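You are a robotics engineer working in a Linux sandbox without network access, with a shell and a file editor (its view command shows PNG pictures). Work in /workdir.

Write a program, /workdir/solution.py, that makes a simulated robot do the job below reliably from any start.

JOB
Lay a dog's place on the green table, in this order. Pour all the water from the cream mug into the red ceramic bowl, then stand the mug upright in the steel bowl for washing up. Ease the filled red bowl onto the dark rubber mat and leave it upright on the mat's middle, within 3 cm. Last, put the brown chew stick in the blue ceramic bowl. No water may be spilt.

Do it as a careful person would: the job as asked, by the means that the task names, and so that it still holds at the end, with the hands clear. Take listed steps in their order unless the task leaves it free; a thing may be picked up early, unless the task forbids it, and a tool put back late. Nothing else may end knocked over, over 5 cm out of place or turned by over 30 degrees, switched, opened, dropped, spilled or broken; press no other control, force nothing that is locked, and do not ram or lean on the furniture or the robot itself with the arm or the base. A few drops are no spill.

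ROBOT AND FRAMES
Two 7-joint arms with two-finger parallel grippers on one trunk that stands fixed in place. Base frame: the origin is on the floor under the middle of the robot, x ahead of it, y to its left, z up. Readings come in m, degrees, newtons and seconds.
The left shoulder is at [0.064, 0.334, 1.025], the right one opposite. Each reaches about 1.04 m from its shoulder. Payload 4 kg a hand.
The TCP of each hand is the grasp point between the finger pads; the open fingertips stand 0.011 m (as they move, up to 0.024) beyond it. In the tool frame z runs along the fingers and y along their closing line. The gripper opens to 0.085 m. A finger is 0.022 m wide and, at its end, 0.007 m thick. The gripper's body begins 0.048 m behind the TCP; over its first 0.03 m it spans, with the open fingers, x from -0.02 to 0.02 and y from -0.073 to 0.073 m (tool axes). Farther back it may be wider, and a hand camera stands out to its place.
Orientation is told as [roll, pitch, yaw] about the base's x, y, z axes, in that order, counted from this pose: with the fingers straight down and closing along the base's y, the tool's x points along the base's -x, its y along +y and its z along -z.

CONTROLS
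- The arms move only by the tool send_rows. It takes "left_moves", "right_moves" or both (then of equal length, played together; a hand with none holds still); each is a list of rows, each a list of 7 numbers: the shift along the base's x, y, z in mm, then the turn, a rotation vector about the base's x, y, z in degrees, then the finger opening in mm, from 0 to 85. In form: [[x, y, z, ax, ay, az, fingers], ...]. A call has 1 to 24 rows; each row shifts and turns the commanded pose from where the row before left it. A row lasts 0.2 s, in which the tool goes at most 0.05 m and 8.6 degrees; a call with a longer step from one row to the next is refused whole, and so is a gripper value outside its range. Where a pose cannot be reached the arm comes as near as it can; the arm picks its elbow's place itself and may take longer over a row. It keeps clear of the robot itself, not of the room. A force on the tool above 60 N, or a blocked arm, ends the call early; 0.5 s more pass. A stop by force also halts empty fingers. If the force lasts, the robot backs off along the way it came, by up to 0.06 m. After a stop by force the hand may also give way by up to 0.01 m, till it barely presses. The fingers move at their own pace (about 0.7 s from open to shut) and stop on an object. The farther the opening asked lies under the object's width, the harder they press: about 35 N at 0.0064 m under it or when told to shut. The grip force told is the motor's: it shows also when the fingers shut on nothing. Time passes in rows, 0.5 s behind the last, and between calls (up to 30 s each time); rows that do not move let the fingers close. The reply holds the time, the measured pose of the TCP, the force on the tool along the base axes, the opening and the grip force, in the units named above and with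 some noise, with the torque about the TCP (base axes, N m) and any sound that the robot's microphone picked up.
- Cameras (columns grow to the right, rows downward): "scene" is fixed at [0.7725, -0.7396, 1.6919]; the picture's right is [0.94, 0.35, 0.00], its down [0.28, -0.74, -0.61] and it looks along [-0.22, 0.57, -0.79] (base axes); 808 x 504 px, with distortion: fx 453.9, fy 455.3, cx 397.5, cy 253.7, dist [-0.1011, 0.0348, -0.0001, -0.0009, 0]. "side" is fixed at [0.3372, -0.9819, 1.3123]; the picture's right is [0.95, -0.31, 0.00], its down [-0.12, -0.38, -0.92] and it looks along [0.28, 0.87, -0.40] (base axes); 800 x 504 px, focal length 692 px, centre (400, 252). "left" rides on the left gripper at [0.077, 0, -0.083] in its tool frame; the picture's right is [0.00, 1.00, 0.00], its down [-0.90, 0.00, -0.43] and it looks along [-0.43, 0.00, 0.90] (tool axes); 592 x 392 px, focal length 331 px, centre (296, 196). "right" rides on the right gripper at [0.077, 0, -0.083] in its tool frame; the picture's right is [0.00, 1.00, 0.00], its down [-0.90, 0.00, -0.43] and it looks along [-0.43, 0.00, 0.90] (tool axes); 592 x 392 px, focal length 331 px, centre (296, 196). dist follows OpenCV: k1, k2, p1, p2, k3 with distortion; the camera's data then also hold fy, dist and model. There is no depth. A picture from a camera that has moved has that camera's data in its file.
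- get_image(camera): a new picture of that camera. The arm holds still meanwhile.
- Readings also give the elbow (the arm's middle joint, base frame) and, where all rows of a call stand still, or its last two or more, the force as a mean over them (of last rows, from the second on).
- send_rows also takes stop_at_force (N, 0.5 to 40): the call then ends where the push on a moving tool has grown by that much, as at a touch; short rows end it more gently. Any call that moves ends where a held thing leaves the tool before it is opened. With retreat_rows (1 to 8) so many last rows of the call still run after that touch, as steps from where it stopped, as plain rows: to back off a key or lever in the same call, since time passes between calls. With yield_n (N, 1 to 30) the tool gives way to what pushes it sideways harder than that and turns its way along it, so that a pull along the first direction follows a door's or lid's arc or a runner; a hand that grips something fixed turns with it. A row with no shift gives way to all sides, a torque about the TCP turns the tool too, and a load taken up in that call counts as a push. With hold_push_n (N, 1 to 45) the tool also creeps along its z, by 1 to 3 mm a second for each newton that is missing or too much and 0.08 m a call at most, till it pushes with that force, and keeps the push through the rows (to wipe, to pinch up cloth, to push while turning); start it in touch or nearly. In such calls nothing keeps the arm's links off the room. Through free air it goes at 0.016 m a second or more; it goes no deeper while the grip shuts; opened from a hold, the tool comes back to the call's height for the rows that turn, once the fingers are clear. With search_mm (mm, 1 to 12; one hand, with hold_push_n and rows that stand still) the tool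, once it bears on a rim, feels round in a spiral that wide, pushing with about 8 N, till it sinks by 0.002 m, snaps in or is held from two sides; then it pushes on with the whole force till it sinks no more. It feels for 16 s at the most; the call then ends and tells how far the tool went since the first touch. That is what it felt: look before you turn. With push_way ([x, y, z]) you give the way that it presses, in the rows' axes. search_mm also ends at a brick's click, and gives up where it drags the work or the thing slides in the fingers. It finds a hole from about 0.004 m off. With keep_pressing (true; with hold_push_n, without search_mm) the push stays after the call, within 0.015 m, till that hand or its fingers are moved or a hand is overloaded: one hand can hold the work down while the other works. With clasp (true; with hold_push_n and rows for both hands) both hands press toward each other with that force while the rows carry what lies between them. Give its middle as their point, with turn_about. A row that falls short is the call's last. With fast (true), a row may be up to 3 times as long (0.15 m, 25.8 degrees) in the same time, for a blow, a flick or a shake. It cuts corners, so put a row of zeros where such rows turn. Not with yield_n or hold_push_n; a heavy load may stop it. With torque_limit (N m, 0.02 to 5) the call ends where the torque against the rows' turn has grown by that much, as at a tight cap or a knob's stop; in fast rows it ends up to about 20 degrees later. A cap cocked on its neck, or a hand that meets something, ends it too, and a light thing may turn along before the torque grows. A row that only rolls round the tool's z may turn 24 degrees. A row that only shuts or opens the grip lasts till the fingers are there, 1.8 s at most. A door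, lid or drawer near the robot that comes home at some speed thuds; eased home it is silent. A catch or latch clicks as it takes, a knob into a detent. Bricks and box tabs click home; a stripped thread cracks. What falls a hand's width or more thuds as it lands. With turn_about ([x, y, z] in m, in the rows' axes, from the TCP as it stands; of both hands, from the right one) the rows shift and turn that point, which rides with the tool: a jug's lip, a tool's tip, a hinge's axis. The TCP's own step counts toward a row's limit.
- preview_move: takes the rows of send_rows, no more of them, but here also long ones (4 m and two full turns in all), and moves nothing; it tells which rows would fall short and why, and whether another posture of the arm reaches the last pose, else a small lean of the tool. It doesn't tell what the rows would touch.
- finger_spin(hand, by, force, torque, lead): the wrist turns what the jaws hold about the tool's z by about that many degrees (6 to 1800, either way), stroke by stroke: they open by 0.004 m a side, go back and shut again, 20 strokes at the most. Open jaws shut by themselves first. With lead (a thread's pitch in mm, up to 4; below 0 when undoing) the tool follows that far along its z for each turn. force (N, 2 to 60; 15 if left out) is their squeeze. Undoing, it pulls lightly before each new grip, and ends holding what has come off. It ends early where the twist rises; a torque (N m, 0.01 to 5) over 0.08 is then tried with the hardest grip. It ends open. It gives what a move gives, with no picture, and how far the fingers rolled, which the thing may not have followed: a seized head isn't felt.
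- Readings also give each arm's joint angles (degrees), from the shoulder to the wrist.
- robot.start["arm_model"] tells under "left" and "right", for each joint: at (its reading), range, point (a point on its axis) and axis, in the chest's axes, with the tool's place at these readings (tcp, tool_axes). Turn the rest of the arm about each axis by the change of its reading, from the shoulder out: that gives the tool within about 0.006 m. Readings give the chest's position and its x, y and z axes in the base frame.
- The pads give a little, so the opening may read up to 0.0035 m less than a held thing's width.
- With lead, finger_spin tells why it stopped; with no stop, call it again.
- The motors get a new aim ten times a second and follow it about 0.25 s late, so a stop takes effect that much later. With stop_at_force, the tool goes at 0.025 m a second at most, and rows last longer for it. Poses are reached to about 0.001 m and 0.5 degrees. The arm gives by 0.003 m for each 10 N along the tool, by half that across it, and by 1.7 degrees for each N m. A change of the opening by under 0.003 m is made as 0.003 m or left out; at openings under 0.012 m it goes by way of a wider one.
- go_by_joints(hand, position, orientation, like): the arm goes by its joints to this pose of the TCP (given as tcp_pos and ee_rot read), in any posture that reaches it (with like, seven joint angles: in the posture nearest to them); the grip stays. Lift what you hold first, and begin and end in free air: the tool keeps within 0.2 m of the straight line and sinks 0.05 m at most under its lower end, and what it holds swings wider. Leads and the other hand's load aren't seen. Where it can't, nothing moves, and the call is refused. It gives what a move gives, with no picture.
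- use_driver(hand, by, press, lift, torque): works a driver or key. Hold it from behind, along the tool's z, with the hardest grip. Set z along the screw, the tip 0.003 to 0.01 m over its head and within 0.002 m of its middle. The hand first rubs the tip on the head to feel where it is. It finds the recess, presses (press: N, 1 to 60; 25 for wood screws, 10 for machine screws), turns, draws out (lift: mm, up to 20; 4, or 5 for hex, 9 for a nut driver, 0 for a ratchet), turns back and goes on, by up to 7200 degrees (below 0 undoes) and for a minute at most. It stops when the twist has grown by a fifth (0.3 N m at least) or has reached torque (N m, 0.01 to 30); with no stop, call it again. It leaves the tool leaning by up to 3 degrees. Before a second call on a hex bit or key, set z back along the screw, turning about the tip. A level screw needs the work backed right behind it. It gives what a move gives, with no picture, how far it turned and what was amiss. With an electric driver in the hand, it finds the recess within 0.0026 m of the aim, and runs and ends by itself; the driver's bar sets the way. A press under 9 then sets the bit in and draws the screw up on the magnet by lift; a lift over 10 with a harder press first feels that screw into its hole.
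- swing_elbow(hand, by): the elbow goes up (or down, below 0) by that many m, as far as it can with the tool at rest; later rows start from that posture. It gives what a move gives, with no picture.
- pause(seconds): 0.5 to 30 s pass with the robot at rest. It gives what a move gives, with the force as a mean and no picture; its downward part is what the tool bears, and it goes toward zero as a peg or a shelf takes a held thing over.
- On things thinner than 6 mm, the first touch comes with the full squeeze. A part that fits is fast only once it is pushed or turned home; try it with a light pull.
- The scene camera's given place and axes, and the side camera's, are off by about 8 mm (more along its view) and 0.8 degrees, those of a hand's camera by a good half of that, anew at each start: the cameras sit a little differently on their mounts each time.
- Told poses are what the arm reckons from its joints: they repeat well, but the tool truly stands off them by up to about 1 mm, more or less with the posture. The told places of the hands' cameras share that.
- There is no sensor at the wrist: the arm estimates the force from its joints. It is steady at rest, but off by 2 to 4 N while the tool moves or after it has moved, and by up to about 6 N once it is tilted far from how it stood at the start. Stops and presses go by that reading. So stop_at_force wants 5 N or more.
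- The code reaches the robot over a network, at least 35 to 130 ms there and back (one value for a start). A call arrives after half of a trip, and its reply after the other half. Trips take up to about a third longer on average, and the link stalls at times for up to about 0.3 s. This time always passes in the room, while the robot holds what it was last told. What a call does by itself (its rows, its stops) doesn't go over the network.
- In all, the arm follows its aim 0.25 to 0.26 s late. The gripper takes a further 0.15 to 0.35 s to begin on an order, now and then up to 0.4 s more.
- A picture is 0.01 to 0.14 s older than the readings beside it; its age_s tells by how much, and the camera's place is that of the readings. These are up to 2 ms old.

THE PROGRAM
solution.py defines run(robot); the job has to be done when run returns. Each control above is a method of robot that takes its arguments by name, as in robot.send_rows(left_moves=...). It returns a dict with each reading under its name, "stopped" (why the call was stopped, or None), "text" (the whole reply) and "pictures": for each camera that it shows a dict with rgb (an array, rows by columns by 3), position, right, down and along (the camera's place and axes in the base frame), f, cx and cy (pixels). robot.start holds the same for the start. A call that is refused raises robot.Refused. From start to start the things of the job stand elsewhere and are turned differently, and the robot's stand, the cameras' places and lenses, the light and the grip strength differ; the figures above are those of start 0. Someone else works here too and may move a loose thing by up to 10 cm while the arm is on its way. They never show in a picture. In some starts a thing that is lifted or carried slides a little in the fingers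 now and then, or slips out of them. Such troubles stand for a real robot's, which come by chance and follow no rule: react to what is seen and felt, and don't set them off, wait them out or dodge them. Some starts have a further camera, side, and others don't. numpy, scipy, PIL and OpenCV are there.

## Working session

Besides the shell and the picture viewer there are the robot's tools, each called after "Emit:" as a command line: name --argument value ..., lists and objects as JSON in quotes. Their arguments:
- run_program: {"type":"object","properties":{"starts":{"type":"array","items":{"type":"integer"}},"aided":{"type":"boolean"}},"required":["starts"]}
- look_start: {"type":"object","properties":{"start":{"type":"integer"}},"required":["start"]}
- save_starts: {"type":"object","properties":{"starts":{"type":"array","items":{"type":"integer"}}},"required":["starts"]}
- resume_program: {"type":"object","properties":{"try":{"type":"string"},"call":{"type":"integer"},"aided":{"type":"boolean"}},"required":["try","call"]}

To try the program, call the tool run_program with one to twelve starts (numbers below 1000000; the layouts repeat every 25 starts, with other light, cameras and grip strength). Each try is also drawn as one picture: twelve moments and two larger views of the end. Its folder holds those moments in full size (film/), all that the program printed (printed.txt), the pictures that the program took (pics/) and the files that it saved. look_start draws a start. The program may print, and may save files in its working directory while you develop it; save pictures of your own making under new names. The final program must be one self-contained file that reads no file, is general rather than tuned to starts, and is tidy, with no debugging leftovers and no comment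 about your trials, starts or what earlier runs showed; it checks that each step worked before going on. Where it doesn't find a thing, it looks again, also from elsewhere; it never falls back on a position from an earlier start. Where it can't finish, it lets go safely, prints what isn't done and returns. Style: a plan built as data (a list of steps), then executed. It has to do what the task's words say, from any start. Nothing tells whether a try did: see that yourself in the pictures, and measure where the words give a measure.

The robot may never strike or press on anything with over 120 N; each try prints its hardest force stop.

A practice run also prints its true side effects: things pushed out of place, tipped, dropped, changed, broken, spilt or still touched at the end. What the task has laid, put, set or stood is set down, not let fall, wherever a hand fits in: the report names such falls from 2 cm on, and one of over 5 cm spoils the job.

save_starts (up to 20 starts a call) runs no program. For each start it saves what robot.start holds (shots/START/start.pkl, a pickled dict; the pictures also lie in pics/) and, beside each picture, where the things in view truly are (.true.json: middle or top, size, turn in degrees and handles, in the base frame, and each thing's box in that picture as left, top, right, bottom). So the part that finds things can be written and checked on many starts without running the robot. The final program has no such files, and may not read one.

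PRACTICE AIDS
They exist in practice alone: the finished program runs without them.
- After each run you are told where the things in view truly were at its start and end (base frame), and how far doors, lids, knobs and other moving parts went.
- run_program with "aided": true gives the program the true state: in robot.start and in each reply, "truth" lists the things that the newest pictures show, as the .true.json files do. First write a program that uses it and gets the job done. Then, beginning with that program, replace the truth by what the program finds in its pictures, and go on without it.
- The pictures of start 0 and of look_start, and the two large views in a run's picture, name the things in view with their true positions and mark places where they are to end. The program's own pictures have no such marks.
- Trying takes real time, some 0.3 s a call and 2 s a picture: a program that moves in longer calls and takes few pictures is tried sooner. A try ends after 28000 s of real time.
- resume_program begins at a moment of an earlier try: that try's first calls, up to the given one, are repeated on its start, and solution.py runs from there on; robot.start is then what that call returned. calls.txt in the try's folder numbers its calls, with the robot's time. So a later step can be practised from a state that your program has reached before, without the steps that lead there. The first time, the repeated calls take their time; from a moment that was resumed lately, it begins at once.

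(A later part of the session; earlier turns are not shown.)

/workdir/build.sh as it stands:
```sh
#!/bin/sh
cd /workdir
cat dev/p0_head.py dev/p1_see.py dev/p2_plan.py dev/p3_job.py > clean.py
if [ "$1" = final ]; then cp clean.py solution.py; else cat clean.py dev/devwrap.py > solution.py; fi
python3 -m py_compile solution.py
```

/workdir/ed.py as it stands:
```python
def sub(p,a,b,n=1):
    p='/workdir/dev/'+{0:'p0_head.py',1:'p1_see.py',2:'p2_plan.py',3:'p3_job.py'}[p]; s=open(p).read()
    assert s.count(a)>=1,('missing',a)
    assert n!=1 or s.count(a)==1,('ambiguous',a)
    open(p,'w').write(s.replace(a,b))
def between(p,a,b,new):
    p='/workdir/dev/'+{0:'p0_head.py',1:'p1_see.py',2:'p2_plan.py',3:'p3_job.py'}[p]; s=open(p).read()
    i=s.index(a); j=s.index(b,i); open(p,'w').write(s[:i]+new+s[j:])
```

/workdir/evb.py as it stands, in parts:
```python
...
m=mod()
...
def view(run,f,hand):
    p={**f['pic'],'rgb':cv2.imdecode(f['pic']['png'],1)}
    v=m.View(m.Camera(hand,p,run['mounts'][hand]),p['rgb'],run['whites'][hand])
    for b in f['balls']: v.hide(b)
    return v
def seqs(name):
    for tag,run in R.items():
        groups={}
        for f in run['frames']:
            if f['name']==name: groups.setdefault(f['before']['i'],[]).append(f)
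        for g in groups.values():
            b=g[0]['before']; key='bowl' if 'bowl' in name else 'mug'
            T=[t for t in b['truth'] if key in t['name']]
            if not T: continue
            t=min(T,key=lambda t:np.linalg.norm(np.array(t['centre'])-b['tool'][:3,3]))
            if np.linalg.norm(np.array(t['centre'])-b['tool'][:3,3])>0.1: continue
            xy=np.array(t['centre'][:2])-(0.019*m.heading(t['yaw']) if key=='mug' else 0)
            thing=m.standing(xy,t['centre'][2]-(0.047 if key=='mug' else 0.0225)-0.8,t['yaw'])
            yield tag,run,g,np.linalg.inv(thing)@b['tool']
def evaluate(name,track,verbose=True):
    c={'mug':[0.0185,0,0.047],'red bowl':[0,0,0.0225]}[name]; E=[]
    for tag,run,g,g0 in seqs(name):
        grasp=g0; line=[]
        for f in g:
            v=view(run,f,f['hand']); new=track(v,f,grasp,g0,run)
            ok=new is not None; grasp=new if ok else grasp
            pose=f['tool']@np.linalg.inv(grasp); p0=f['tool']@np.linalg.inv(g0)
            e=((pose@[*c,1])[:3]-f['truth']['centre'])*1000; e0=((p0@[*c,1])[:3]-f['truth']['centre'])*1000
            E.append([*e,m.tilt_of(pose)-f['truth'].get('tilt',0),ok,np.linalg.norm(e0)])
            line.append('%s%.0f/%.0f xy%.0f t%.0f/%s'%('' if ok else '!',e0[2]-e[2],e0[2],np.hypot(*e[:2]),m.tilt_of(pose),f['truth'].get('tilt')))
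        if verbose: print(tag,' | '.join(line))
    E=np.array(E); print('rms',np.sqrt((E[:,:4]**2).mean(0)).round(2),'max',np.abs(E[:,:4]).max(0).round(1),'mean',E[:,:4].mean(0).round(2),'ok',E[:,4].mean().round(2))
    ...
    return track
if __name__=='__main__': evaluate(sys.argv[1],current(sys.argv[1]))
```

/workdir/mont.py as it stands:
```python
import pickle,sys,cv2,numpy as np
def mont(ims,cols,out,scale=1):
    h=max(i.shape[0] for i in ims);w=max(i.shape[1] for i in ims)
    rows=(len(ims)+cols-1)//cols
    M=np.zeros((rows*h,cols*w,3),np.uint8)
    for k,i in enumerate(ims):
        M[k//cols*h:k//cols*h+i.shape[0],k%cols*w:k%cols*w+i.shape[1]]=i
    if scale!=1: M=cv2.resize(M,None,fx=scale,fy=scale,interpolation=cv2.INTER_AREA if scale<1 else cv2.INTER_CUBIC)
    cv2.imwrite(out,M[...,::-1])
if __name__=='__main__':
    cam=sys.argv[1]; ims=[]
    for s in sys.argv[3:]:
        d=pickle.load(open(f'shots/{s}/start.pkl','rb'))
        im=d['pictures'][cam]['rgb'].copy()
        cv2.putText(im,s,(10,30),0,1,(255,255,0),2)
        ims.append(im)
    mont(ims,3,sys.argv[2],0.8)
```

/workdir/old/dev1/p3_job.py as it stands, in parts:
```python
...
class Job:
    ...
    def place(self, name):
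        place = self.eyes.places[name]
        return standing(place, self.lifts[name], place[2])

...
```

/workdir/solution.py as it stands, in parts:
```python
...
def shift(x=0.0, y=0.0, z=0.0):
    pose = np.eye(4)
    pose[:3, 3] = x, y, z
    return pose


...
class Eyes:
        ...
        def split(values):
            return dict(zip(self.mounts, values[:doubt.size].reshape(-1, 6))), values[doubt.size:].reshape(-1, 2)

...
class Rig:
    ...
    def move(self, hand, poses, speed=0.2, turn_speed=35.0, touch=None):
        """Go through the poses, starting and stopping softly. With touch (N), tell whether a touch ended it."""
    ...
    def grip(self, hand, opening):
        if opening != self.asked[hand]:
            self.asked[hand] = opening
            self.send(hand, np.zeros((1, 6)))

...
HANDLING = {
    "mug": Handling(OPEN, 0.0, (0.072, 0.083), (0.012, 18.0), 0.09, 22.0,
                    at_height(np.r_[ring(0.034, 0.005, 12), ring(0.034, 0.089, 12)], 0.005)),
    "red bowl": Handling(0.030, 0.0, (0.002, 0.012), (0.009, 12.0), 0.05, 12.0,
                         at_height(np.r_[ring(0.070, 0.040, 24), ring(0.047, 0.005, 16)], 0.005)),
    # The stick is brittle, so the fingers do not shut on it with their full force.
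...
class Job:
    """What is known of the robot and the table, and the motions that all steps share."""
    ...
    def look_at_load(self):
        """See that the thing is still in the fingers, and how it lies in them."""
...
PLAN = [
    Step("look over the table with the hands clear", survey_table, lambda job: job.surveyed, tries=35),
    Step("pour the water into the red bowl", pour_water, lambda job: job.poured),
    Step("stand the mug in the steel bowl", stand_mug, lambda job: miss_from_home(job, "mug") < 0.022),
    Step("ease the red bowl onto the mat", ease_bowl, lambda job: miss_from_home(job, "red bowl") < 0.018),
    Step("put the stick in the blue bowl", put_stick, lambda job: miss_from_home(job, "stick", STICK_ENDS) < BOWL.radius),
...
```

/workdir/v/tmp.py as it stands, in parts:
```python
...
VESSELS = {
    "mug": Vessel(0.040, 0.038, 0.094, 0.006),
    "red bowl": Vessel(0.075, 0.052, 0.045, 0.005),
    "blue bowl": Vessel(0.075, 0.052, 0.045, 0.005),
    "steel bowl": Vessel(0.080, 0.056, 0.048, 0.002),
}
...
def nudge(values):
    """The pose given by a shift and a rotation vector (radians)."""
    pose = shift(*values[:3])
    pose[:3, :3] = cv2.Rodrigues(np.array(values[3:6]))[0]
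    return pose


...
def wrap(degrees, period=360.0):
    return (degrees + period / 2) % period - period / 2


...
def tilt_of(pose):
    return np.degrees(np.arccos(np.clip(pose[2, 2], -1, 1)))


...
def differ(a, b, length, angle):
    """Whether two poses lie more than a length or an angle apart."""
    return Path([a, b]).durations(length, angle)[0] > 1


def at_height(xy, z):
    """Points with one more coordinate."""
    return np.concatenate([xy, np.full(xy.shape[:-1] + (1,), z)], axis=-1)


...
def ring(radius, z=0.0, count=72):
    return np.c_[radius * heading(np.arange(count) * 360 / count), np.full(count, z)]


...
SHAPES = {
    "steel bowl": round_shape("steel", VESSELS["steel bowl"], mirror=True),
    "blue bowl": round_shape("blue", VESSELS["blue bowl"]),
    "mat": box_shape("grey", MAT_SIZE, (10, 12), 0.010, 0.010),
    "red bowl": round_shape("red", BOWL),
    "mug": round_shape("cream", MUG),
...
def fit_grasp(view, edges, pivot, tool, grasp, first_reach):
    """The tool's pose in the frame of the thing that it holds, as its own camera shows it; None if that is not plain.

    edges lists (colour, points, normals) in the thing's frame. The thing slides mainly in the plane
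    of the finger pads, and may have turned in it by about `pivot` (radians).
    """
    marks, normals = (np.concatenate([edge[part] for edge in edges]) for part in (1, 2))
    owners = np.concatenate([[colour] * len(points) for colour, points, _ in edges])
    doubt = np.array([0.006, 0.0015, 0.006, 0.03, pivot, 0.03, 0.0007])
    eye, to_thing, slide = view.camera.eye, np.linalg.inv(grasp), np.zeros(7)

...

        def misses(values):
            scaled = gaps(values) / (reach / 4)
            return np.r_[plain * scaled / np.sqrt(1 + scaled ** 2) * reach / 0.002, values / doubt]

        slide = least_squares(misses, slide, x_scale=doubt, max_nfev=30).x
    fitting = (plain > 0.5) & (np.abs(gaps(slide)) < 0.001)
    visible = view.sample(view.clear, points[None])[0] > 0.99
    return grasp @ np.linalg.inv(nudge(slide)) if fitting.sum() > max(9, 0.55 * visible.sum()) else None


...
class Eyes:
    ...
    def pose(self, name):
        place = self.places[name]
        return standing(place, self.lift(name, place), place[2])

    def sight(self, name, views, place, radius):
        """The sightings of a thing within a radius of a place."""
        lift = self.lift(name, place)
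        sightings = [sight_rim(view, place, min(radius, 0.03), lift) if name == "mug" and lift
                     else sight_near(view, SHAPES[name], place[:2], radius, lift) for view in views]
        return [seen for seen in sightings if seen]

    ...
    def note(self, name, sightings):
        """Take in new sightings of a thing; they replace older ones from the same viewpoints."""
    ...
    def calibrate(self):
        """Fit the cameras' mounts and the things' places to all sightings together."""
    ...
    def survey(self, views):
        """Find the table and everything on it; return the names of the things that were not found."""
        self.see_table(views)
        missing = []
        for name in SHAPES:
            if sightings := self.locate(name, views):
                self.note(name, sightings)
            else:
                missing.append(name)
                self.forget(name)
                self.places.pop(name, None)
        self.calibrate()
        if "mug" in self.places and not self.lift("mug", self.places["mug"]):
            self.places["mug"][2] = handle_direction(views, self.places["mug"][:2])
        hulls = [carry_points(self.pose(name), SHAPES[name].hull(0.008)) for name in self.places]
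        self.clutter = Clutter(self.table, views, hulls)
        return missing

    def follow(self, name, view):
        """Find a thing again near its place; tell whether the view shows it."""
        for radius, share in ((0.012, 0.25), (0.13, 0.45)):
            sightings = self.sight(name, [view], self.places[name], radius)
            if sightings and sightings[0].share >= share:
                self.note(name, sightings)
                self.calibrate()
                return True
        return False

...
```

```bash
cd /workdir && cat > e2.py <<'E'
from ed import *
between(1,'''        for radius, share in ((0.012, 0.25), (0.13, 0.45)):''','''                self.calibrate()
                return True''','''        place = self.places[name]
        for radius, swing, share in ((0.012, 20, 0.25), (0.13, 90, 0.45)):
            sightings = [seen for seen in self.sight(name, [view], place, radius) if seen.share >= share
                         and (name in VESSELS or abs(wrap(seen.place[2] - place[2], 180)) <= swing)]
            if sightings:
                self.note(name, sightings)
''')
sub(1,'''    """The tool's pose in the frame of the thing that it holds, as its own camera shows it; None if that is not plain.
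''','''    """The tool's pose in the frame of the thing that it holds, as its own camera shows it, and the share that fits.
''')
sub(1,'''    return grasp @ np.linalg.inv(nudge(slide)) if fitting.sum() > max(9, 0.55 * visible.sum()) else None
''','''    return grasp @ np.linalg.inv(nudge(slide)), fitting.sum() / max(visible.sum(), 17)
''')
E
python3 e2.py && ./build.sh && cat > evb2.py <<'E'
from rp import *
import pickle,sys
import evb
from evb import m,seqs,view
def run_variant(name,pick):
    c={'mug':[0.0185,0,0.047],'red bowl':[0,0,0.0225],'stick':[0,0,0.008]}[name]; E=[]; bad=[]
    sh=m.SHAPES[name]
    for tag,run,g,g0 in seqs(name):
        grasp=g0; tipped=False
        for f in g:
            v=view(run,f,f['hand']); pose=f['tool']@np.linalg.inv(grasp); tipped|=m.tilt_of(pose)>40
            edges,pivot=[(sh.colour,m.at_height(sh.top,sh.height),m.at_height(sh.normals,0.0))],PIV.get(name,0.10)
            if name=='mug' and tipped and m.tilt_of(pose)<25: edges.append(("light",m.ring(0.035,0.006,24),-m.ring(1.0,count=24))); pivot=0.1
            new=pick(lambda r: m.fit_grasp(v,edges,pivot,f['tool'],grasp,r))
            if new is not None and m.differ(new,grasp,0.003,3.0): grasp=new
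            pose=f['tool']@np.linalg.inv(grasp)
            e=((pose@[*c,1])[:3]-f['truth']['centre'])*1000; dt=m.tilt_of(pose)-f['truth'].get('tilt',0)
            E.append([*e,dt,new is not None])
            if abs(e[2])>6.5 or np.hypot(*e[:2])>9: bad.append('%s:%d xy%.0f z%.0f'%(tag.replace('_start','_'),f['i'],np.hypot(*e[:2]),e[2]))
    E=np.array(E); print(len(E),'rms',np.sqrt((E[:,:4]**2).mean(0)).round(2),'max',np.abs(E[:,:4]).max(0).round(1),'ok',E[:,4].mean().round(2),len(bad),bad[:12],flush=True)
PIV={'mug':0.02}
def first(fit):
    for r in (0.005,0.018):
        g,s=fit(r)
        if s>0.55: return g
def bestof(rs,margin=0.0):
    def pick(fit):
        F=[fit(r) for r in rs]; k=int(np.argmax([s-margin*i for i,(g,s) in enumerate(F)]))
        return F[k][0] if F[k][1]>0.55 else None
    return pick
if __name__=='__main__':
    name=sys.argv[1]
    for lab,p in (('first',first),('long',bestof([0.018])),('best',bestof([0.005,0.018])),('best3',bestof([0.005,0.012,0.024],0.02))):
        print(name,lab,end=' '); run_variant(name,p)
E
sed -i "s/key='bowl' if 'bowl' in name else 'mug'/key=name.split()[-1]/; s/(0.047 if key=='mug' else 0.0225)/{'mug':0.047,'bowl':0.0225,'stick':0.007}[key]/" evb.py
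export OMP_NUM_THREADS=1; (python3 evb2.py "red bowl" > v/s1.txt; python3 evb2.py stick >> v/s1.txt) & python3 evb2.py mug > v/s2.txt; wait; cat v/s1.txt v/s2.txt
```

```text
red bowl first 324 rms [2.19 2.02 3.28 1.25] max [ 6.3  5.8 19.   5.3] ok 0.94 11 ['018_32:83 xy6 z10', '020_32:33 xy5 z15', '020_34:32 xy4 z7', '020_34:77 xy6 z8', '020_35:39 xy5 z19', '020_35:42 xy6 z18', '020_36:42 xy3 z14', '020_38:48 xy6 z7', '020_39:36 xy4 z17', '020_39:40 xy4 z17', '020_39:44 xy4 z11']
red bowl long 324 rms [2.13 2.01 3.23 1.22] max [ 5.6  5.8 19.1  4.8] ok 0.93 9 ['016_17:106 xy4 z8', '020_32:33 xy5 z15', '020_34:32 xy4 z7', '020_35:39 xy5 z19', '020_35:42 xy5 z18', '020_36:42 xy3 z14', '020_39:36 xy4 z17', '020_39:40 xy4 z17', '020_39:44 xy4 z11']
red bowl best 324 rms [2.13 2.01 3.18 1.16] max [ 5.6  5.8 19.   3.8] ok 0.94 8 ['020_32:33 xy5 z15', '020_34:32 xy4 z7', '020_35:39 xy5 z19', '020_35:42 xy6 z18', '020_36:42 xy3 z14', '020_39:36 xy4 z17', '020_39:40 xy4 z17', '020_39:44 xy4 z11']
red bowl best3 324 rms [2.07 2.   2.18 1.17] max [5.6 5.8 6.9 3.8] ok 0.98 1 ['020_34:32 xy4 z7']
stick first 109 rms [1.34 1.45 1.55 5.77] max [ 3.9  5.   4.2 15.4] ok 1.0 0 []
stick long 109 rms [1.33 1.45 1.6  5.83] max [ 3.8  4.9  4.1 15.2] ok 1.0 0 []
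stick best 109 rms [1.34 1.46 1.54 5.75] max [ 3.9  5.   4.2 15.2] ok 1.0 0 []
stick best3 109 rms [1.34 1.45 1.55 5.77] max [ 3.9  5.   4.2 15.4] ok 1.0 0 []
mug first 597 rms [1.9  1.84 2.1  0.88] max [7.3 6.4 7.1 6.2] ok 0.99 1 ['017_38:39 xy5 z7']
mug long 597 rms [1.88 1.83 2.06 0.89] max [7.5 6.4 6.  6.2] ok 0.99 0 []
mug best 597 rms [1.89 1.8  2.13 0.9 ] max [7.7 6.4 7.1 6.2] ok 0.99 2 ['016_18:39 xy6 z7', '017_38:39 xy5 z7']
mug best3 597 rms [1.89 1.85 2.09 0.89] max [7.8 6.4 7.1 6.2] ok 0.99 2 ['016_18:48 xy8 z7', '017_38:39 xy5 z7']
```

```bash
cd /workdir && cat > e3.py <<'E'
from ed import *
between(3,'''        fits = (fit_grasp(view, edges''','''            hold.grasp = grasp
        return view''','''        fits = (fit_grasp(view, edges, pivot, tool, hold.grasp, reach) for reach in (0.005, 0.012, 0.024))
        grasp, share = max(fits, key=lambda fit: fit[1])
        if share > 0.55 and differ(grasp, hold.grasp, 0.003, 3.0):
''')
E
python3 e3.py && ./build.sh && sed -n '/def look_at_load/,/def bring/p' clean.py
```

```text
    def look_at_load(self):
        """See that the thing is still in the fingers, and how it lies in them."""
        hold = self.hold
        if not self.still_held():
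            raise Setback(f"the {hold.name} has slipped out of the fingers")
        view, shape, tool = self.look(hold.hand), SHAPES[hold.name], self.rig.pose(hold.hand)
        edges, pivot = [(shape.colour, at_height(shape.top, shape.height), at_height(shape.normals, 0.0))], 0.10
        if hold.name == "mug" and self.poured:
            edges.append(("light", ring(0.035, MUG.floor, 24), -ring(1.0, count=24)))
        elif hold.name == "mug":
            pivot = 0.02    # only the mug's dark floor shows how it has pivoted, and the water hides that
        fits = (fit_grasp(view, edges, pivot, tool, hold.grasp, reach) for reach in (0.005, 0.012, 0.024))
        grasp, share = max(fits, key=lambda fit: fit[1])
        if share > 0.55 and differ(grasp, hold.grasp, 0.003, 3.0):
            hold.grasp = grasp
        return view

    def bring(self, poses, target=None, speed=None, turn_speed=None):
```

Emit:
run_program --starts '[40,41,50,51,52,53,55,56,57,58]' --aided true

```text
start 40: the program ran to its end; ended at 345 s after 177 calls; force stops 0; side effects: none; picture: runs/021_start40/film.png
truly, at the start (base frame, m): mug middle [0.46, -0.317, 0.847], turned -101.0 degrees; dog bowl middle [0.62, -0.191, 0.822], turned 180.0 degrees; dog bowl middle [0.73, 0.059, 0.824], turned 180.0 degrees; counter mat middle [0.51, 0.039, 0.801], turned -90.0 degrees; chew stick middle [0.768, -0.315, 0.807], turned -112.0 degrees; dog bowl middle [0.8, -0.111, 0.822], turned 180.0 degrees; coat mask pail handle middle [0.579, 0.234, 0.937], turned to 42.3 degrees (shut -100.0, open 100.0); coat mask pail middle [0.565, 0.269, 0.856], turned -158.0 degrees; folding grooming table middle [0.648, 0.059, 0.4], turned 180.0 degrees; coat balm pail handle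 middle [0.871, 0.223, 0.904], turned to 100.0 degrees (shut -100.0, open 100.0); bath front flap middle [0.328, -0.641, 0.801], turned to -0.0 degrees (shut 0.0, open 88.0); coat balm pail middle [0.845, 0.269, 0.865], turned -150.0 degrees
truly, at the end (base frame, m): mug middle [0.743, 0.059, 0.851], turned -9.0 degrees; dog bowl middle [0.509, 0.041, 0.824], turned 180.0 degrees; dog bowl middle [0.73, 0.059, 0.824], turned 180.0 degrees; counter mat middle [0.51, 0.039, 0.801], turned -90.0 degrees; chew stick middle [0.801, -0.111, 0.824], turned -128.0 degrees; dog bowl middle [0.802, -0.109, 0.822], turned 180.0 degrees; bath front flap middle [0.328, -0.641, 0.801], turned to -0.0 degrees (shut 0.0, open 88.0)
truly, parts that move: coat mask pail handle turns from -100 (shut) to 100 (open) degrees: 42.3 at the start, 42.3 to 42.3 on the way, 42.3 at the end; coat balm pail handle turns from -100 (shut) to 100 (open) degrees: 100 at the start, 100 to 100 on the way, 100 at the end; bath front flap turns from 0 (shut) to 88 (open) degrees: -0 at the start, -0 to -0 on the way, -0 at the end
[0] look  [14] pour  [41]   slide mug 3.6 mm 0.3 deg
[44] stand [55] look  [69] ease  [107]   slide red bowl 0.6 mm 3.7 deg
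[116]   slide red bowl 1.7 mm 3.8 deg
[123] look  [138] put t [153]   slide stick 2.3 mm 3.6 deg
[162] look  [177] the d real 782 s, cpu 28 s, 298 MB

start 41: the program ran to its end; ended at 324 s after 185 calls; force stops 0; side effects: none; picture: runs/021_start41/film.png
truly, at the start (base frame, m): mug middle [0.441, -0.126, 0.847], turned -106.0 degrees; dog bowl middle [0.596, -0.06, 0.822], turned 180.0 degrees; dog bowl middle [0.706, 0.19, 0.824], turned 180.0 degrees; counter mat middle [0.486, 0.17, 0.801], turned -90.0 degrees; chew stick middle [0.765, -0.185, 0.807], turned 92.0 degrees; dog bowl middle [0.798, -0.006, 0.822], turned -80.0 degrees; coat mask pail handle middle [0.555, 0.365, 0.937], turned to 42.3 degrees (shut -100.0, open 100.0)
truly, at the end (base frame, m): mug middle [0.705, 0.174, 0.851], turned -87.0 degrees; dog bowl middle [0.487, 0.171, 0.824], turned -175.0 degrees; dog bowl middle [0.706, 0.19, 0.824], turned 180.0 degrees; counter mat middle [0.486, 0.17, 0.801], turned -90.0 degrees; chew stick middle [0.8, -0.006, 0.824], turned 90.0 degrees; dog bowl middle [0.798, -0.006, 0.822], turned -80.0 degrees; shampoo bottle middle [0.14, -0.625, 0.876], turned 180.0 degrees; coat mask pail handle middle [0.555, 0.365, 0.937], turned to 42.3 degrees (shut -100.0, open 100.0); bath salts box middle [0.1, -0.715, 0.873], turned 180.0 degrees
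truly, parts that move: coat mask pail handle turns from -100 (shut) to 100 (open) degrees: 42.3 at the start, 42.3 to 42.3 on the way, 42.3 at the end; coat balm pail handle turns from -100 (shut) to 100 (open) degrees: 100 at the start, 100 to 100 on the way, 100 at the end; bath front flap turns from 0 (shut) to 88 (open) degrees: -0 at the start, -0 to -0 on the way, -0 at the end
[0] look  [14] pour  [44] stand [56] look  [70] ease  [85]   slide red bowl 3.5 mm 1.7 deg
[131] look  [146] put t [161]   slide stick 1.8 mm 3.3 deg
[170] look  [185] the d real 827 s, cpu 32 s, 298 MB

start 50: the program ran to its end; ended at 332 s after 169 calls; force stops 0; side effects: none; picture: runs/021_start50/film.png
truly, at the start (base frame, m): mug middle [0.488, -0.396, 0.847], turned -39.0 degrees; dog bowl middle [0.67, -0.305, 0.822], turned 180.0 degrees; dog bowl middle [0.78, -0.055, 0.824], turned 180.0 degrees; counter mat middle [0.56, -0.075, 0.801], turned -90.0 degrees; chew stick middle [0.912, -0.417, 0.807], turned -149.0 degrees; dog bowl middle [0.891, -0.257, 0.822], turned 70.0 degrees; coat mask pail handle middle [0.629, 0.12, 0.937], turned to 42.3 degrees (shut -100.0, open 100.0); coat mask pail middle [0.615, 0.155, 0.856], turned -158.0 degrees
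truly, at the end (base frame, m): mug middle [0.795, -0.055, 0.851], turned 6.0 degrees; dog bowl middle [0.563, -0.075, 0.824], turned -176.0 degrees; dog bowl middle [0.78, -0.055, 0.824], turned 180.0 degrees; counter mat middle [0.56, -0.075, 0.801], turned -90.0 degrees; chew stick middle [0.892, -0.258, 0.825], turned -149.0 degrees; dog bowl middle [0.891, -0.257, 0.822], turned 70.0 degrees; bath front flap middle [0.378, -0.591, 0.801], turned to -0.0 degrees (shut 0.0, open 88.0)
truly, parts that move: coat mask pail handle turns from -100 (shut) to 100 (open) degrees: 42.3 at the start, 42.3 to 42.3 on the way, 42.3 at the end; bath front flap turns from 0 (shut) to 88 (open) degrees: -0 at the start, -0 to -0 on the way, -0 at the end; coat balm pail handle turns from -100 (shut) to 100 (open) degrees: 100 at the start, 100 to 100 on the way, 100 at the end
[0] look  [14] pour  [43] stand [52] look  [66] ease  [81]   slide red bowl 3.1 mm 1.4 deg
[116] look  [131] put t [154] look  [169] the d real 798 s, cpu 27 s, 301 MB

start 51: the program ran to its end; ended at 434 s after 217 calls; force stops 0; side effects: none; picture: runs/021_start51/film.png
truly, at the start (base frame, m): mug middle [0.406, -0.036, 0.847], turned -85.0 degrees; dog bowl middle [0.589, -0.088, 0.822], turned -56.0 degrees; dog bowl middle [0.705, 0.19, 0.824], turned 180.0 degrees; counter mat middle [0.485, 0.17, 0.801], turned -90.0 degrees; chew stick middle [0.832, -0.172, 0.807], turned 65.0 degrees; dog bowl middle [0.822, -0.014, 0.822], turned 96.0 degrees; coat mask pail handle middle [0.554, 0.365, 0.937], turned to 42.3 degrees (shut -100.0, open 100.0); coat mask pail middle [0.54, 0.4, 0.856], turned -158.0 degrees
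truly, at the end (base frame, m): mug middle [0.71, 0.176, 0.851], turned -83.0 degrees; dog bowl middle [0.486, 0.167, 0.824], turned -56.0 degrees; dog bowl middle [0.705, 0.19, 0.824], turned 180.0 degrees; counter mat middle [0.485, 0.17, 0.801], turned -90.0 degrees; chew stick middle [0.823, -0.015, 0.824], turned 70.0 degrees; dog bowl middle [0.822, -0.013, 0.822], turned 96.0 degrees; coat mask pail handle middle [0.554, 0.365, 0.937], turned to 42.3 degrees (shut -100.0, open 100.0); bath front flap middle [0.378, -0.541, 0.801], turned to -0.0 degrees (shut 0.0, open 88.0)
truly, parts that move: coat mask pail handle turns from -100 (shut) to 100 (open) degrees: 42.3 at the start, 42.3 to 42.3 on the way, 42.3 at the end; bath front flap turns from 0 (shut) to 88 (open) degrees: -0 at the start, -0 to -0 on the way, -0 at the end; coat balm pail handle turns from -100 (shut) to 100 (open) degrees: 100 at the start, 100 to 100 on the way, 100 at the end
[0] look  [14] pour  [28]   slide mug 3.2 mm 0.2 deg
[43] stand [55] look  [69] ease  [108]   slide red bowl 3.2 mm 0.8 deg
[130] look  [145] put t [161]   stop: stopped in row 5 (right hand): the held thing left the tool; the commanded pose is now the measured one
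[161]   setback: stopped in row 5 (right hand): the held thing left the tool; the commanded pose is now the measured one
[161] look  [178] put t [193]   slide stick 3.4 mm 2.7 deg
[202] look  [217] the d real 953 s, cpu 38 s, 300 MB

start 52: the program ran to its end; ended at 325 s after 186 calls; force stops 0; side effects: none; picture: runs/021_start52/film.png
truly, at the start (base frame, m): mug middle [0.349, -0.208, 0.847], turned -180.0 degrees; dog bowl middle [0.535, -0.174, 0.822], turned 80.0 degrees; dog bowl middle [0.64, 0.14, 0.824], turned 180.0 degrees; counter mat middle [0.403, 0.086, 0.801], turned -95.0 degrees; chew stick middle [0.799, -0.218, 0.807], turned 36.0 degrees; dog bowl middle [0.71, -0.03, 0.822], turned 180.0 degrees; coat mask pail handle middle [0.489, 0.315, 0.937], turned to 42.3 degrees (shut -100.0, open 100.0); coat mask pail middle [0.475, 0.35, 0.856], turned -158.0 degrees
truly, at the end (base frame, m): mug middle [0.653, 0.144, 0.851], turned 15.0 degrees; dog bowl middle [0.403, 0.089, 0.824], turned 106.0 degrees; dog bowl middle [0.64, 0.14, 0.824], turned 180.0 degrees; counter mat middle [0.403, 0.086, 0.801], turned -95.0 degrees; chew stick middle [0.71, -0.03, 0.825], turned 36.0 degrees; dog bowl middle [0.71, -0.03, 0.822], turned 180.0 degrees; coat mask pail handle middle [0.489, 0.315, 0.937], turned to 42.3 degrees (shut -100.0, open 100.0); bath front flap middle [0.428, -0.591, 0.801], turned to -0.0 degrees (shut 0.0, open 88.0); shampoo bottle middle [0.09, -0.675, 0.876], turned 180.0 degrees; coat mask pail middle [0.475, 0.35, 0.856], turned -158.0 degrees
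truly, parts that move: coat mask pail handle turns from -100 (shut) to 100 (open) degrees: 42.3 at the start, 42.3 to 42.3 on the way, 42.3 at the end; bath front flap turns from 0 (shut) to 88 (open) degrees: -0 at the start, -0 to -0 on the way, -0 at the end; coat balm pail handle turns from -100 (shut) to 100 (open) degrees: 100 at the start, 100 to 100 on the way, 100 at the end
[0] look  [14] pour  [43]   slide mug 3.4 mm 0.2 deg
[44] stand [58] look  [72] ease  [87]   slide red bowl 8.4 mm 1.3 deg
[131] look  [146] put t [170] look  [186] the d real 771 s, cpu 29 s, 297 MB

start 53: the program ran to its end; ended at 321 s after 183 calls; force stops 0; side effects: none; picture: runs/021_start53/film.png
truly, at the start (base frame, m): mug middle [0.482, -0.279, 0.847], turned 21.0 degrees; dog bowl middle [0.67, -0.201, 0.822], turned -180.0 degrees; dog bowl middle [0.821, 0.044, 0.824], turned 5.0 degrees; counter mat middle [0.56, 0.029, 0.801], turned -90.0 degrees; chew stick middle [0.876, -0.269, 0.807], turned 2.0 degrees; dog bowl middle [0.857, -0.144, 0.822], turned -174.0 degrees; coat mask pail handle middle [0.629, 0.224, 0.937], turned to 42.3 degrees (shut -100.0, open 100.0); coat mask pail middle [0.615, 0.259, 0.856], turned -158.0 degrees
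truly, at the end (base frame, m): mug middle [0.836, 0.048, 0.851], turned 23.0 degrees; dog bowl middle [0.56, 0.03, 0.824], turned -175.0 degrees; dog bowl middle [0.821, 0.044, 0.824], turned 5.0 degrees; counter mat middle [0.56, 0.029, 0.801], turned -90.0 degrees; chew stick middle [0.857, -0.144, 0.824], turned 2.0 degrees; dog bowl middle [0.857, -0.144, 0.822], turned -174.0 degrees; bath front flap middle [0.378, -0.591, 0.801], turned to -0.0 degrees (shut 0.0, open 88.0)
truly, parts that move: coat mask pail handle turns from -100 (shut) to 100 (open) degrees: 42.3 at the start, 42.3 to 42.3 on the way, 42.3 at the end; bath front flap turns from 0 (shut) to 88 (open) degrees: -0 at the start, -0 to -0 on the way, -0 at the end; coat balm pail handle turns from -100 (shut) to 100 (open) degrees: 100 at the start, 100 to 100 on the way, 100 at the end
[0] look  [14] pour  [43] stand [52] look  [66] ease  [81]   slide red bowl 6.4 mm 1.0 deg
[130] look  [145] put t [168] look  [183] the d real 786 s, cpu 28 s, 301 MB

start 55: the program ran to its end; ended at 383 s after 208 calls; force stops 0; side effects: none; picture: runs/021_start55/film.png
truly, at the start (base frame, m): mug middle [0.433, -0.045, 0.847], turned -115.0 degrees; dog bowl middle [0.62, 0.034, 0.822], turned -180.0 degrees; dog bowl middle [0.73, 0.284, 0.824], turned -180.0 degrees; counter mat middle [0.51, 0.264, 0.801], turned -90.0 degrees; chew stick middle [0.788, -0.035, 0.807], turned 54.0 degrees; dog bowl middle [0.8, 0.114, 0.822], turned -180.0 degrees; coat mask pail handle middle [0.579, 0.459, 0.937], turned to 42.3 degrees (shut -100.0, open 100.0); coat mask pail middle [0.565, 0.494, 0.856], turned -158.0 degrees
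truly, at the end (base frame, m): mug middle [0.725, 0.271, 0.851], turned -112.0 degrees; dog bowl middle [0.51, 0.263, 0.824], turned 175.0 degrees; dog bowl middle [0.73, 0.284, 0.824], turned -180.0 degrees; counter mat middle [0.51, 0.264, 0.801], turned -90.0 degrees; chew stick middle [0.799, 0.115, 0.825], turned 54.0 degrees; dog bowl middle [0.8, 0.114, 0.822], turned 180.0 degrees; coat mask pail handle middle [0.579, 0.459, 0.937], turned to 42.3 degrees (shut -100.0, open 100.0); bath front flap middle [0.328, -0.591, 0.801], turned to -0.0 degrees (shut 0.0, open 88.0)
truly, parts that move: coat mask pail handle turns from -100 (shut) to 100 (open) degrees: 42.3 at the start, 42.3 to 42.3 on the way, 42.3 at the end; bath front flap turns from 0 (shut) to 88 (open) degrees: -0 at the start, -0 to -0 on the way, -0 at the end; coat balm pail handle turns from -100 (shut) to 100 (open) degrees: 100 at the start, 100 to 100 on the way, 100 at the end
[0] look  [14] pour  [43] stand [45]   slide mug 3.1 mm 3.6 deg
[52] look  [66] ease  [81]   slide red bowl 6.1 mm 0.8 deg
[98]   slide red bowl 11.8 mm 1.2 deg
[98]   setback: the red bowl is sliding out of the fingers
[98] look  [116] ease  [154] look  [169] put t [192] look  [208] the d real 923 s, cpu 37 s, 304 MB

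start 56: the program ran to its end; ended at 399 s after 197 calls; force stops 0; side effects: none; picture: runs/021_start56/film.png
truly, at the start (base frame, m): mug middle [0.5, -0.267, 0.847], turned 150.0 degrees; dog bowl middle [0.67, -0.176, 0.822], turned 180.0 degrees; dog bowl middle [0.78, 0.074, 0.824], turned 180.0 degrees; counter mat middle [0.56, 0.054, 0.801], turned -90.0 degrees; chew stick middle [0.9, -0.276, 0.807], turned -140.0 degrees; dog bowl middle [0.888, -0.134, 0.822], turned 96.0 degrees; coat mask pail handle middle [0.629, 0.249, 0.937], turned to 42.3 degrees (shut -100.0, open 100.0); coat mask pail middle [0.615, 0.284, 0.856], turned -158.0 degrees; bath front flap middle [0.378, -0.541, 0.801], turned to -0.0 degrees (shut 0.0, open 88.0)
truly, at the end (base frame, m): mug middle [0.771, 0.081, 0.851], turned 150.0 degrees; dog bowl middle [0.561, 0.055, 0.824], turned -175.0 degrees; dog bowl middle [0.78, 0.074, 0.824], turned 180.0 degrees; counter mat middle [0.56, 0.054, 0.801], turned -90.0 degrees; chew stick middle [0.889, -0.136, 0.824], turned -141.0 degrees; dog bowl middle [0.889, -0.134, 0.822], turned 96.0 degrees; bath front flap middle [0.378, -0.541, 0.801], turned to -0.0 degrees (shut 0.0, open 88.0)
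truly, parts that move: coat mask pail handle turns from -100 (shut) to 100 (open) degrees: 42.3 at the start, 42.3 to 42.3 on the way, 42.3 at the end; bath front flap turns from 0 (shut) to 88 (open) degrees: -0 at the start, -0 to -0 on the way, -0 at the end; coat balm pail handle turns from -100 (shut) to 100 (open) degrees: 100 at the start, 100 to 100 on the way, 100 at the end
[0] look  [14] pour  [42]   slide mug 3.1 mm 0.1 deg
[43] stand [54] look  [68] ease  [83]   slide red bowl 4.5 mm 1.2 deg
[112]   slide red bowl 4.0 mm 2.0 deg
[116]   slide red bowl 5.2 mm 2.6 deg
[120] look  [135] put t [144]   setback: the stick has been moved
[144] look  [159] put t [176]   slide stick 2.1 mm 3.1 deg
[182] look  [197] the d real 877 s, cpu 35 s, 301 MB

start 57: the program ran to its end; ended at 327 s after 184 calls; force stops 0; side effects: none; picture: runs/021_start57/film.png
truly, at the start (base frame, m): mug middle [0.441, -0.283, 0.847], turned 15.0 degrees; dog bowl middle [0.62, -0.186, 0.822], turned 180.0 degrees; dog bowl middle [0.702, 0.062, 0.824], turned -94.0 degrees; counter mat middle [0.51, 0.044, 0.801], turned -90.0 degrees; chew stick middle [0.82, -0.254, 0.807], turned -167.0 degrees; dog bowl middle [0.862, -0.127, 0.822], turned 8.0 degrees; coat mask pail handle middle [0.579, 0.239, 0.937], turned to 42.3 degrees (shut -100.0, open 100.0); coat mask pail middle [0.565, 0.274, 0.856], turned -158.0 degrees
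truly, at the end (base frame, m): mug middle [0.698, 0.073, 0.851], turned 114.0 degrees; dog bowl middle [0.511, 0.044, 0.824], turned -175.0 degrees; dog bowl middle [0.702, 0.062, 0.824], turned -94.0 degrees; counter mat middle [0.51, 0.044, 0.801], turned -90.0 degrees; chew stick middle [0.861, -0.127, 0.824], turned -168.0 degrees; dog bowl middle [0.862, -0.127, 0.822], turned 8.0 degrees; bath front flap middle [0.328, -0.591, 0.801], turned to -0.0 degrees (shut 0.0, open 88.0)
truly, parts that move: coat mask pail handle turns from -100 (shut) to 100 (open) degrees: 42.3 at the start, 42.3 to 42.3 on the way, 42.3 at the end; bath front flap turns from 0 (shut) to 88 (open) degrees: -0 at the start, -0 to -0 on the way, -0 at the end; coat balm pail handle turns from -100 (shut) to 100 (open) degrees: 100 at the start, 100 to 100 on the way, 100 at the end
[0] look  [14] pour  [47] stand [49]   slide mug 1.4 mm 5.0 deg
[56] look  [71] ease  [86]   slide red bowl 3.8 mm 1.2 deg
[131] look  [146] put t [169] look  [184] the d real 798 s, cpu 29 s, 303 MB

start 58: the program ran to its end; ended at 322 s after 177 calls; force stops 0; side effects: none; picture: runs/021_start58/film.png
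truly, at the start (base frame, m): mug middle [0.381, -0.231, 0.847], turned -135.0 degrees; dog bowl middle [0.542, -0.11, 0.822], turned 180.0 degrees; dog bowl middle [0.652, 0.14, 0.824], turned 180.0 degrees; counter mat middle [0.432, 0.12, 0.801], turned -90.0 degrees; chew stick middle [0.684, -0.217, 0.807], turned 126.0 degrees; dog bowl middle [0.773, -0.028, 0.822], turned 90.0 degrees; coat mask pail handle middle [0.501, 0.315, 0.937], turned to 42.3 degrees (shut -100.0, open 100.0); coat mask pail middle [0.487, 0.35, 0.856], turned -158.0 degrees
truly, at the end (base frame, m): mug middle [0.664, 0.137, 0.851], turned -14.0 degrees; dog bowl middle [0.432, 0.122, 0.824], turned -174.0 degrees; dog bowl middle [0.652, 0.14, 0.824], turned 180.0 degrees; counter mat middle [0.432, 0.12, 0.801], turned -90.0 degrees; chew stick middle [0.771, -0.028, 0.825], turned 140.0 degrees; dog bowl middle [0.773, -0.028, 0.822], turned 90.0 degrees; coat mask pail handle middle [0.501, 0.315, 0.937], turned to 42.3 degrees (shut -100.0, open 100.0); bath front flap middle [0.378, -0.591, 0.801], turned to -0.0 degrees (shut 0.0, open 88.0)
truly, parts that move: coat mask pail handle turns from -100 (shut) to 100 (open) degrees: 42.3 at the start, 42.3 to 42.3 on the way, 42.3 at the end; bath front flap turns from 0 (shut) to 88 (open) degrees: -0 at the start, -0 to -0 on the way, -0 at the end; coat balm pail handle turns from -100 (shut) to 100 (open) degrees: 100 at the start, 100 to 100 on the way, 100 at the end
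[0] look  [14] pour  [43]   slide mug 3.1 mm 0.1 deg
[44] stand [46]   slide mug 2.4 mm 7.8 deg
[49]   slide mug 4.7 mm 2.6 deg
[56] look  [70] ease  [85]   slide red bowl 4.0 mm 2.0 deg
[123] look  [138] put t [162] look  [177] the d real 783 s, cpu 31 s, 302 MB
```

```bash
cd /workdir && cat wet.py | head -40; python3 wet.py 5 21_40 21_41 21_50 21_51 21_52 21_53 21_55 21_56 21_57 21_58
```

```text
"""rectified table round the pour spot; pour direction = +x (right)"""
from rp import *
from mont import mont
m=mod()
def wet(tag):
    L=load(tag); st=un(L[0][2])
    pause=[i for i,e in enumerate(L) if e[0]=='pause'][-1]
    T={}
    for n,k,r in L[:20]:
        if r.get('pictures') and r.get('truth'): T.update(fromtruth(r['truth']))
    bowl=T['red bowl'][:2]
    mug=[t for n,k,r in L[pause-3:pause+2] for t in r.get('truth',[]) if t['name']=='mug' and r.get('pictures')][-1]
    hand=[h for h in m.HANDS if L[pause][2][h+'_tcp_pos'][2]<1.0][0]
    e=L[pause][2][hand+'_ee_rot']
    d=bowl-np.array(mug['centre'][:2]); way=m.bearing(d)
    eyes=m.Eyes(st)
    g=m.grid((-0.22,-0.16),(0.22,0.16),0.00075).transpose(1,0,2)[::-1]
    P=m.carry_points(m.standing(bowl,0,way),m.at_height(g,0.0))
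    idx=[i for i,(n,k,r) in enumerate(L) if n=='get_image' and k['camera'] in m.HANDS and r['pictures'][k['camera']]['position'][2]>1.15][-4:]
    S=[]
    for i in idx:
        c=L[i][1]['camera']; v=eyes.view(c,un(L[i][2])['pictures'][c])
        im=v.sample(v.rgb,P); gr=cv2.blur(v.sample(v.colours['green'],P),(41,41))
        S.append((gr,im))
    # the view with most green in the middle
    gr,im=max(S,key=lambda s:s[0].mean())
    im=np.clip(255*(im/np.percentile(im,97)/1.1)**0.8,0,255).astype(np.uint8).copy()
    cv2.circle(im,(int(0.22/0.00075),int(0.16/0.00075)),100,(255,255,0),1)
    cv2.putText(im,tag,(5,22),0,0.8,(255,255,0),2)
    return im
if __name__=='__main__':
    mont([wet(t) for t in sys.argv[2:]],int(sys.argv[1]),'/workdir/v/a.png',0.62)
```

View /workdir/v/a.png

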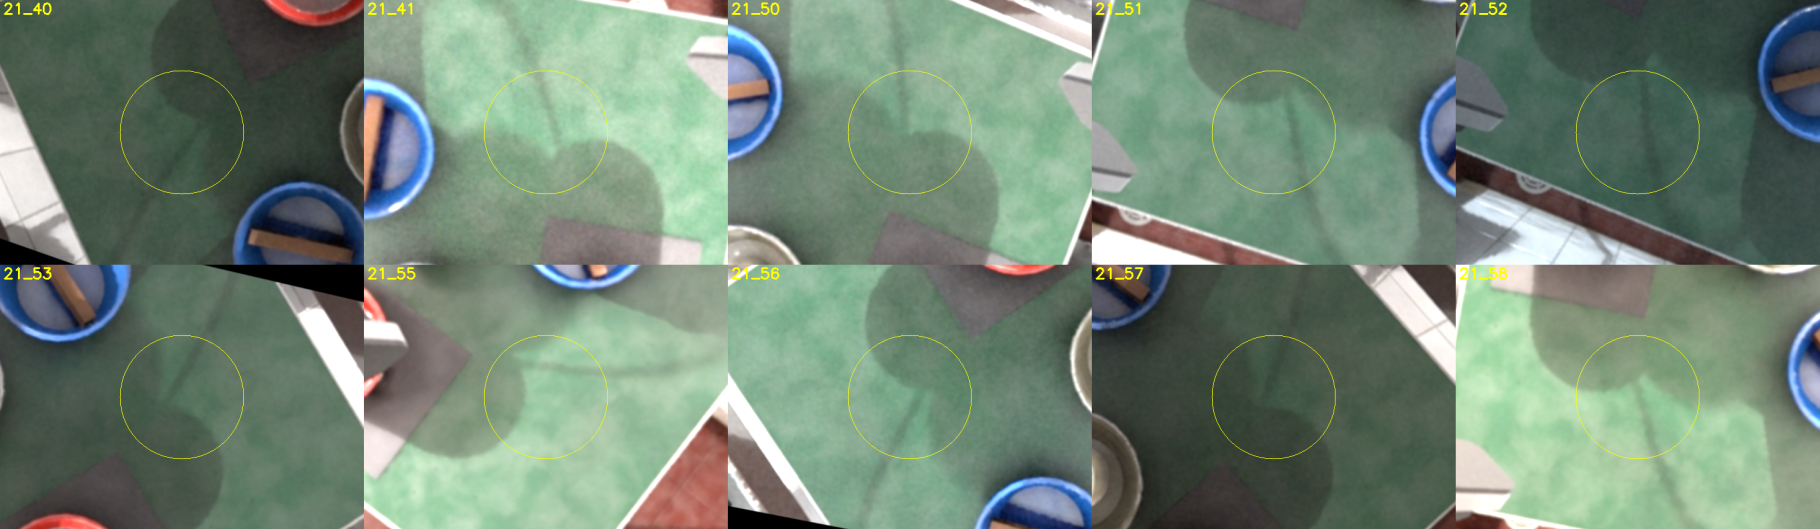

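```bash
cd /workdir && cat > dev/hook_drop.py <<'E'


def dev_hooks():
    import os
    start = int(os.getcwd().split('start')[-1].split('_')[0].split('/')[0])
    kind = start % 2
    if kind == 0: del PLAN[1:4]
    else: del PLAN[3:]
    done = []
    _home = Job.set_home
    def set_home(job):
        if not done:
            done.append(1)
            rig, hand = job.rig, job.hold.hand
            if start % 4 == 3: rig.move(hand, [shift(0.012, -0.012) @ rig.pose(hand)])
            print('  EMULATED drop of the', job.hold.name)
            rig.grip(hand, HANDLING[job.hold.name].opening); rig.grip(hand, HANDLING[job.hold.name].grip)
            job.look_at_load()
        _home(job)
    Job.set_home = set_home
E
./build.sh && cat dev/hook_drop.py >> solution.py
```

```text
(no output)
```

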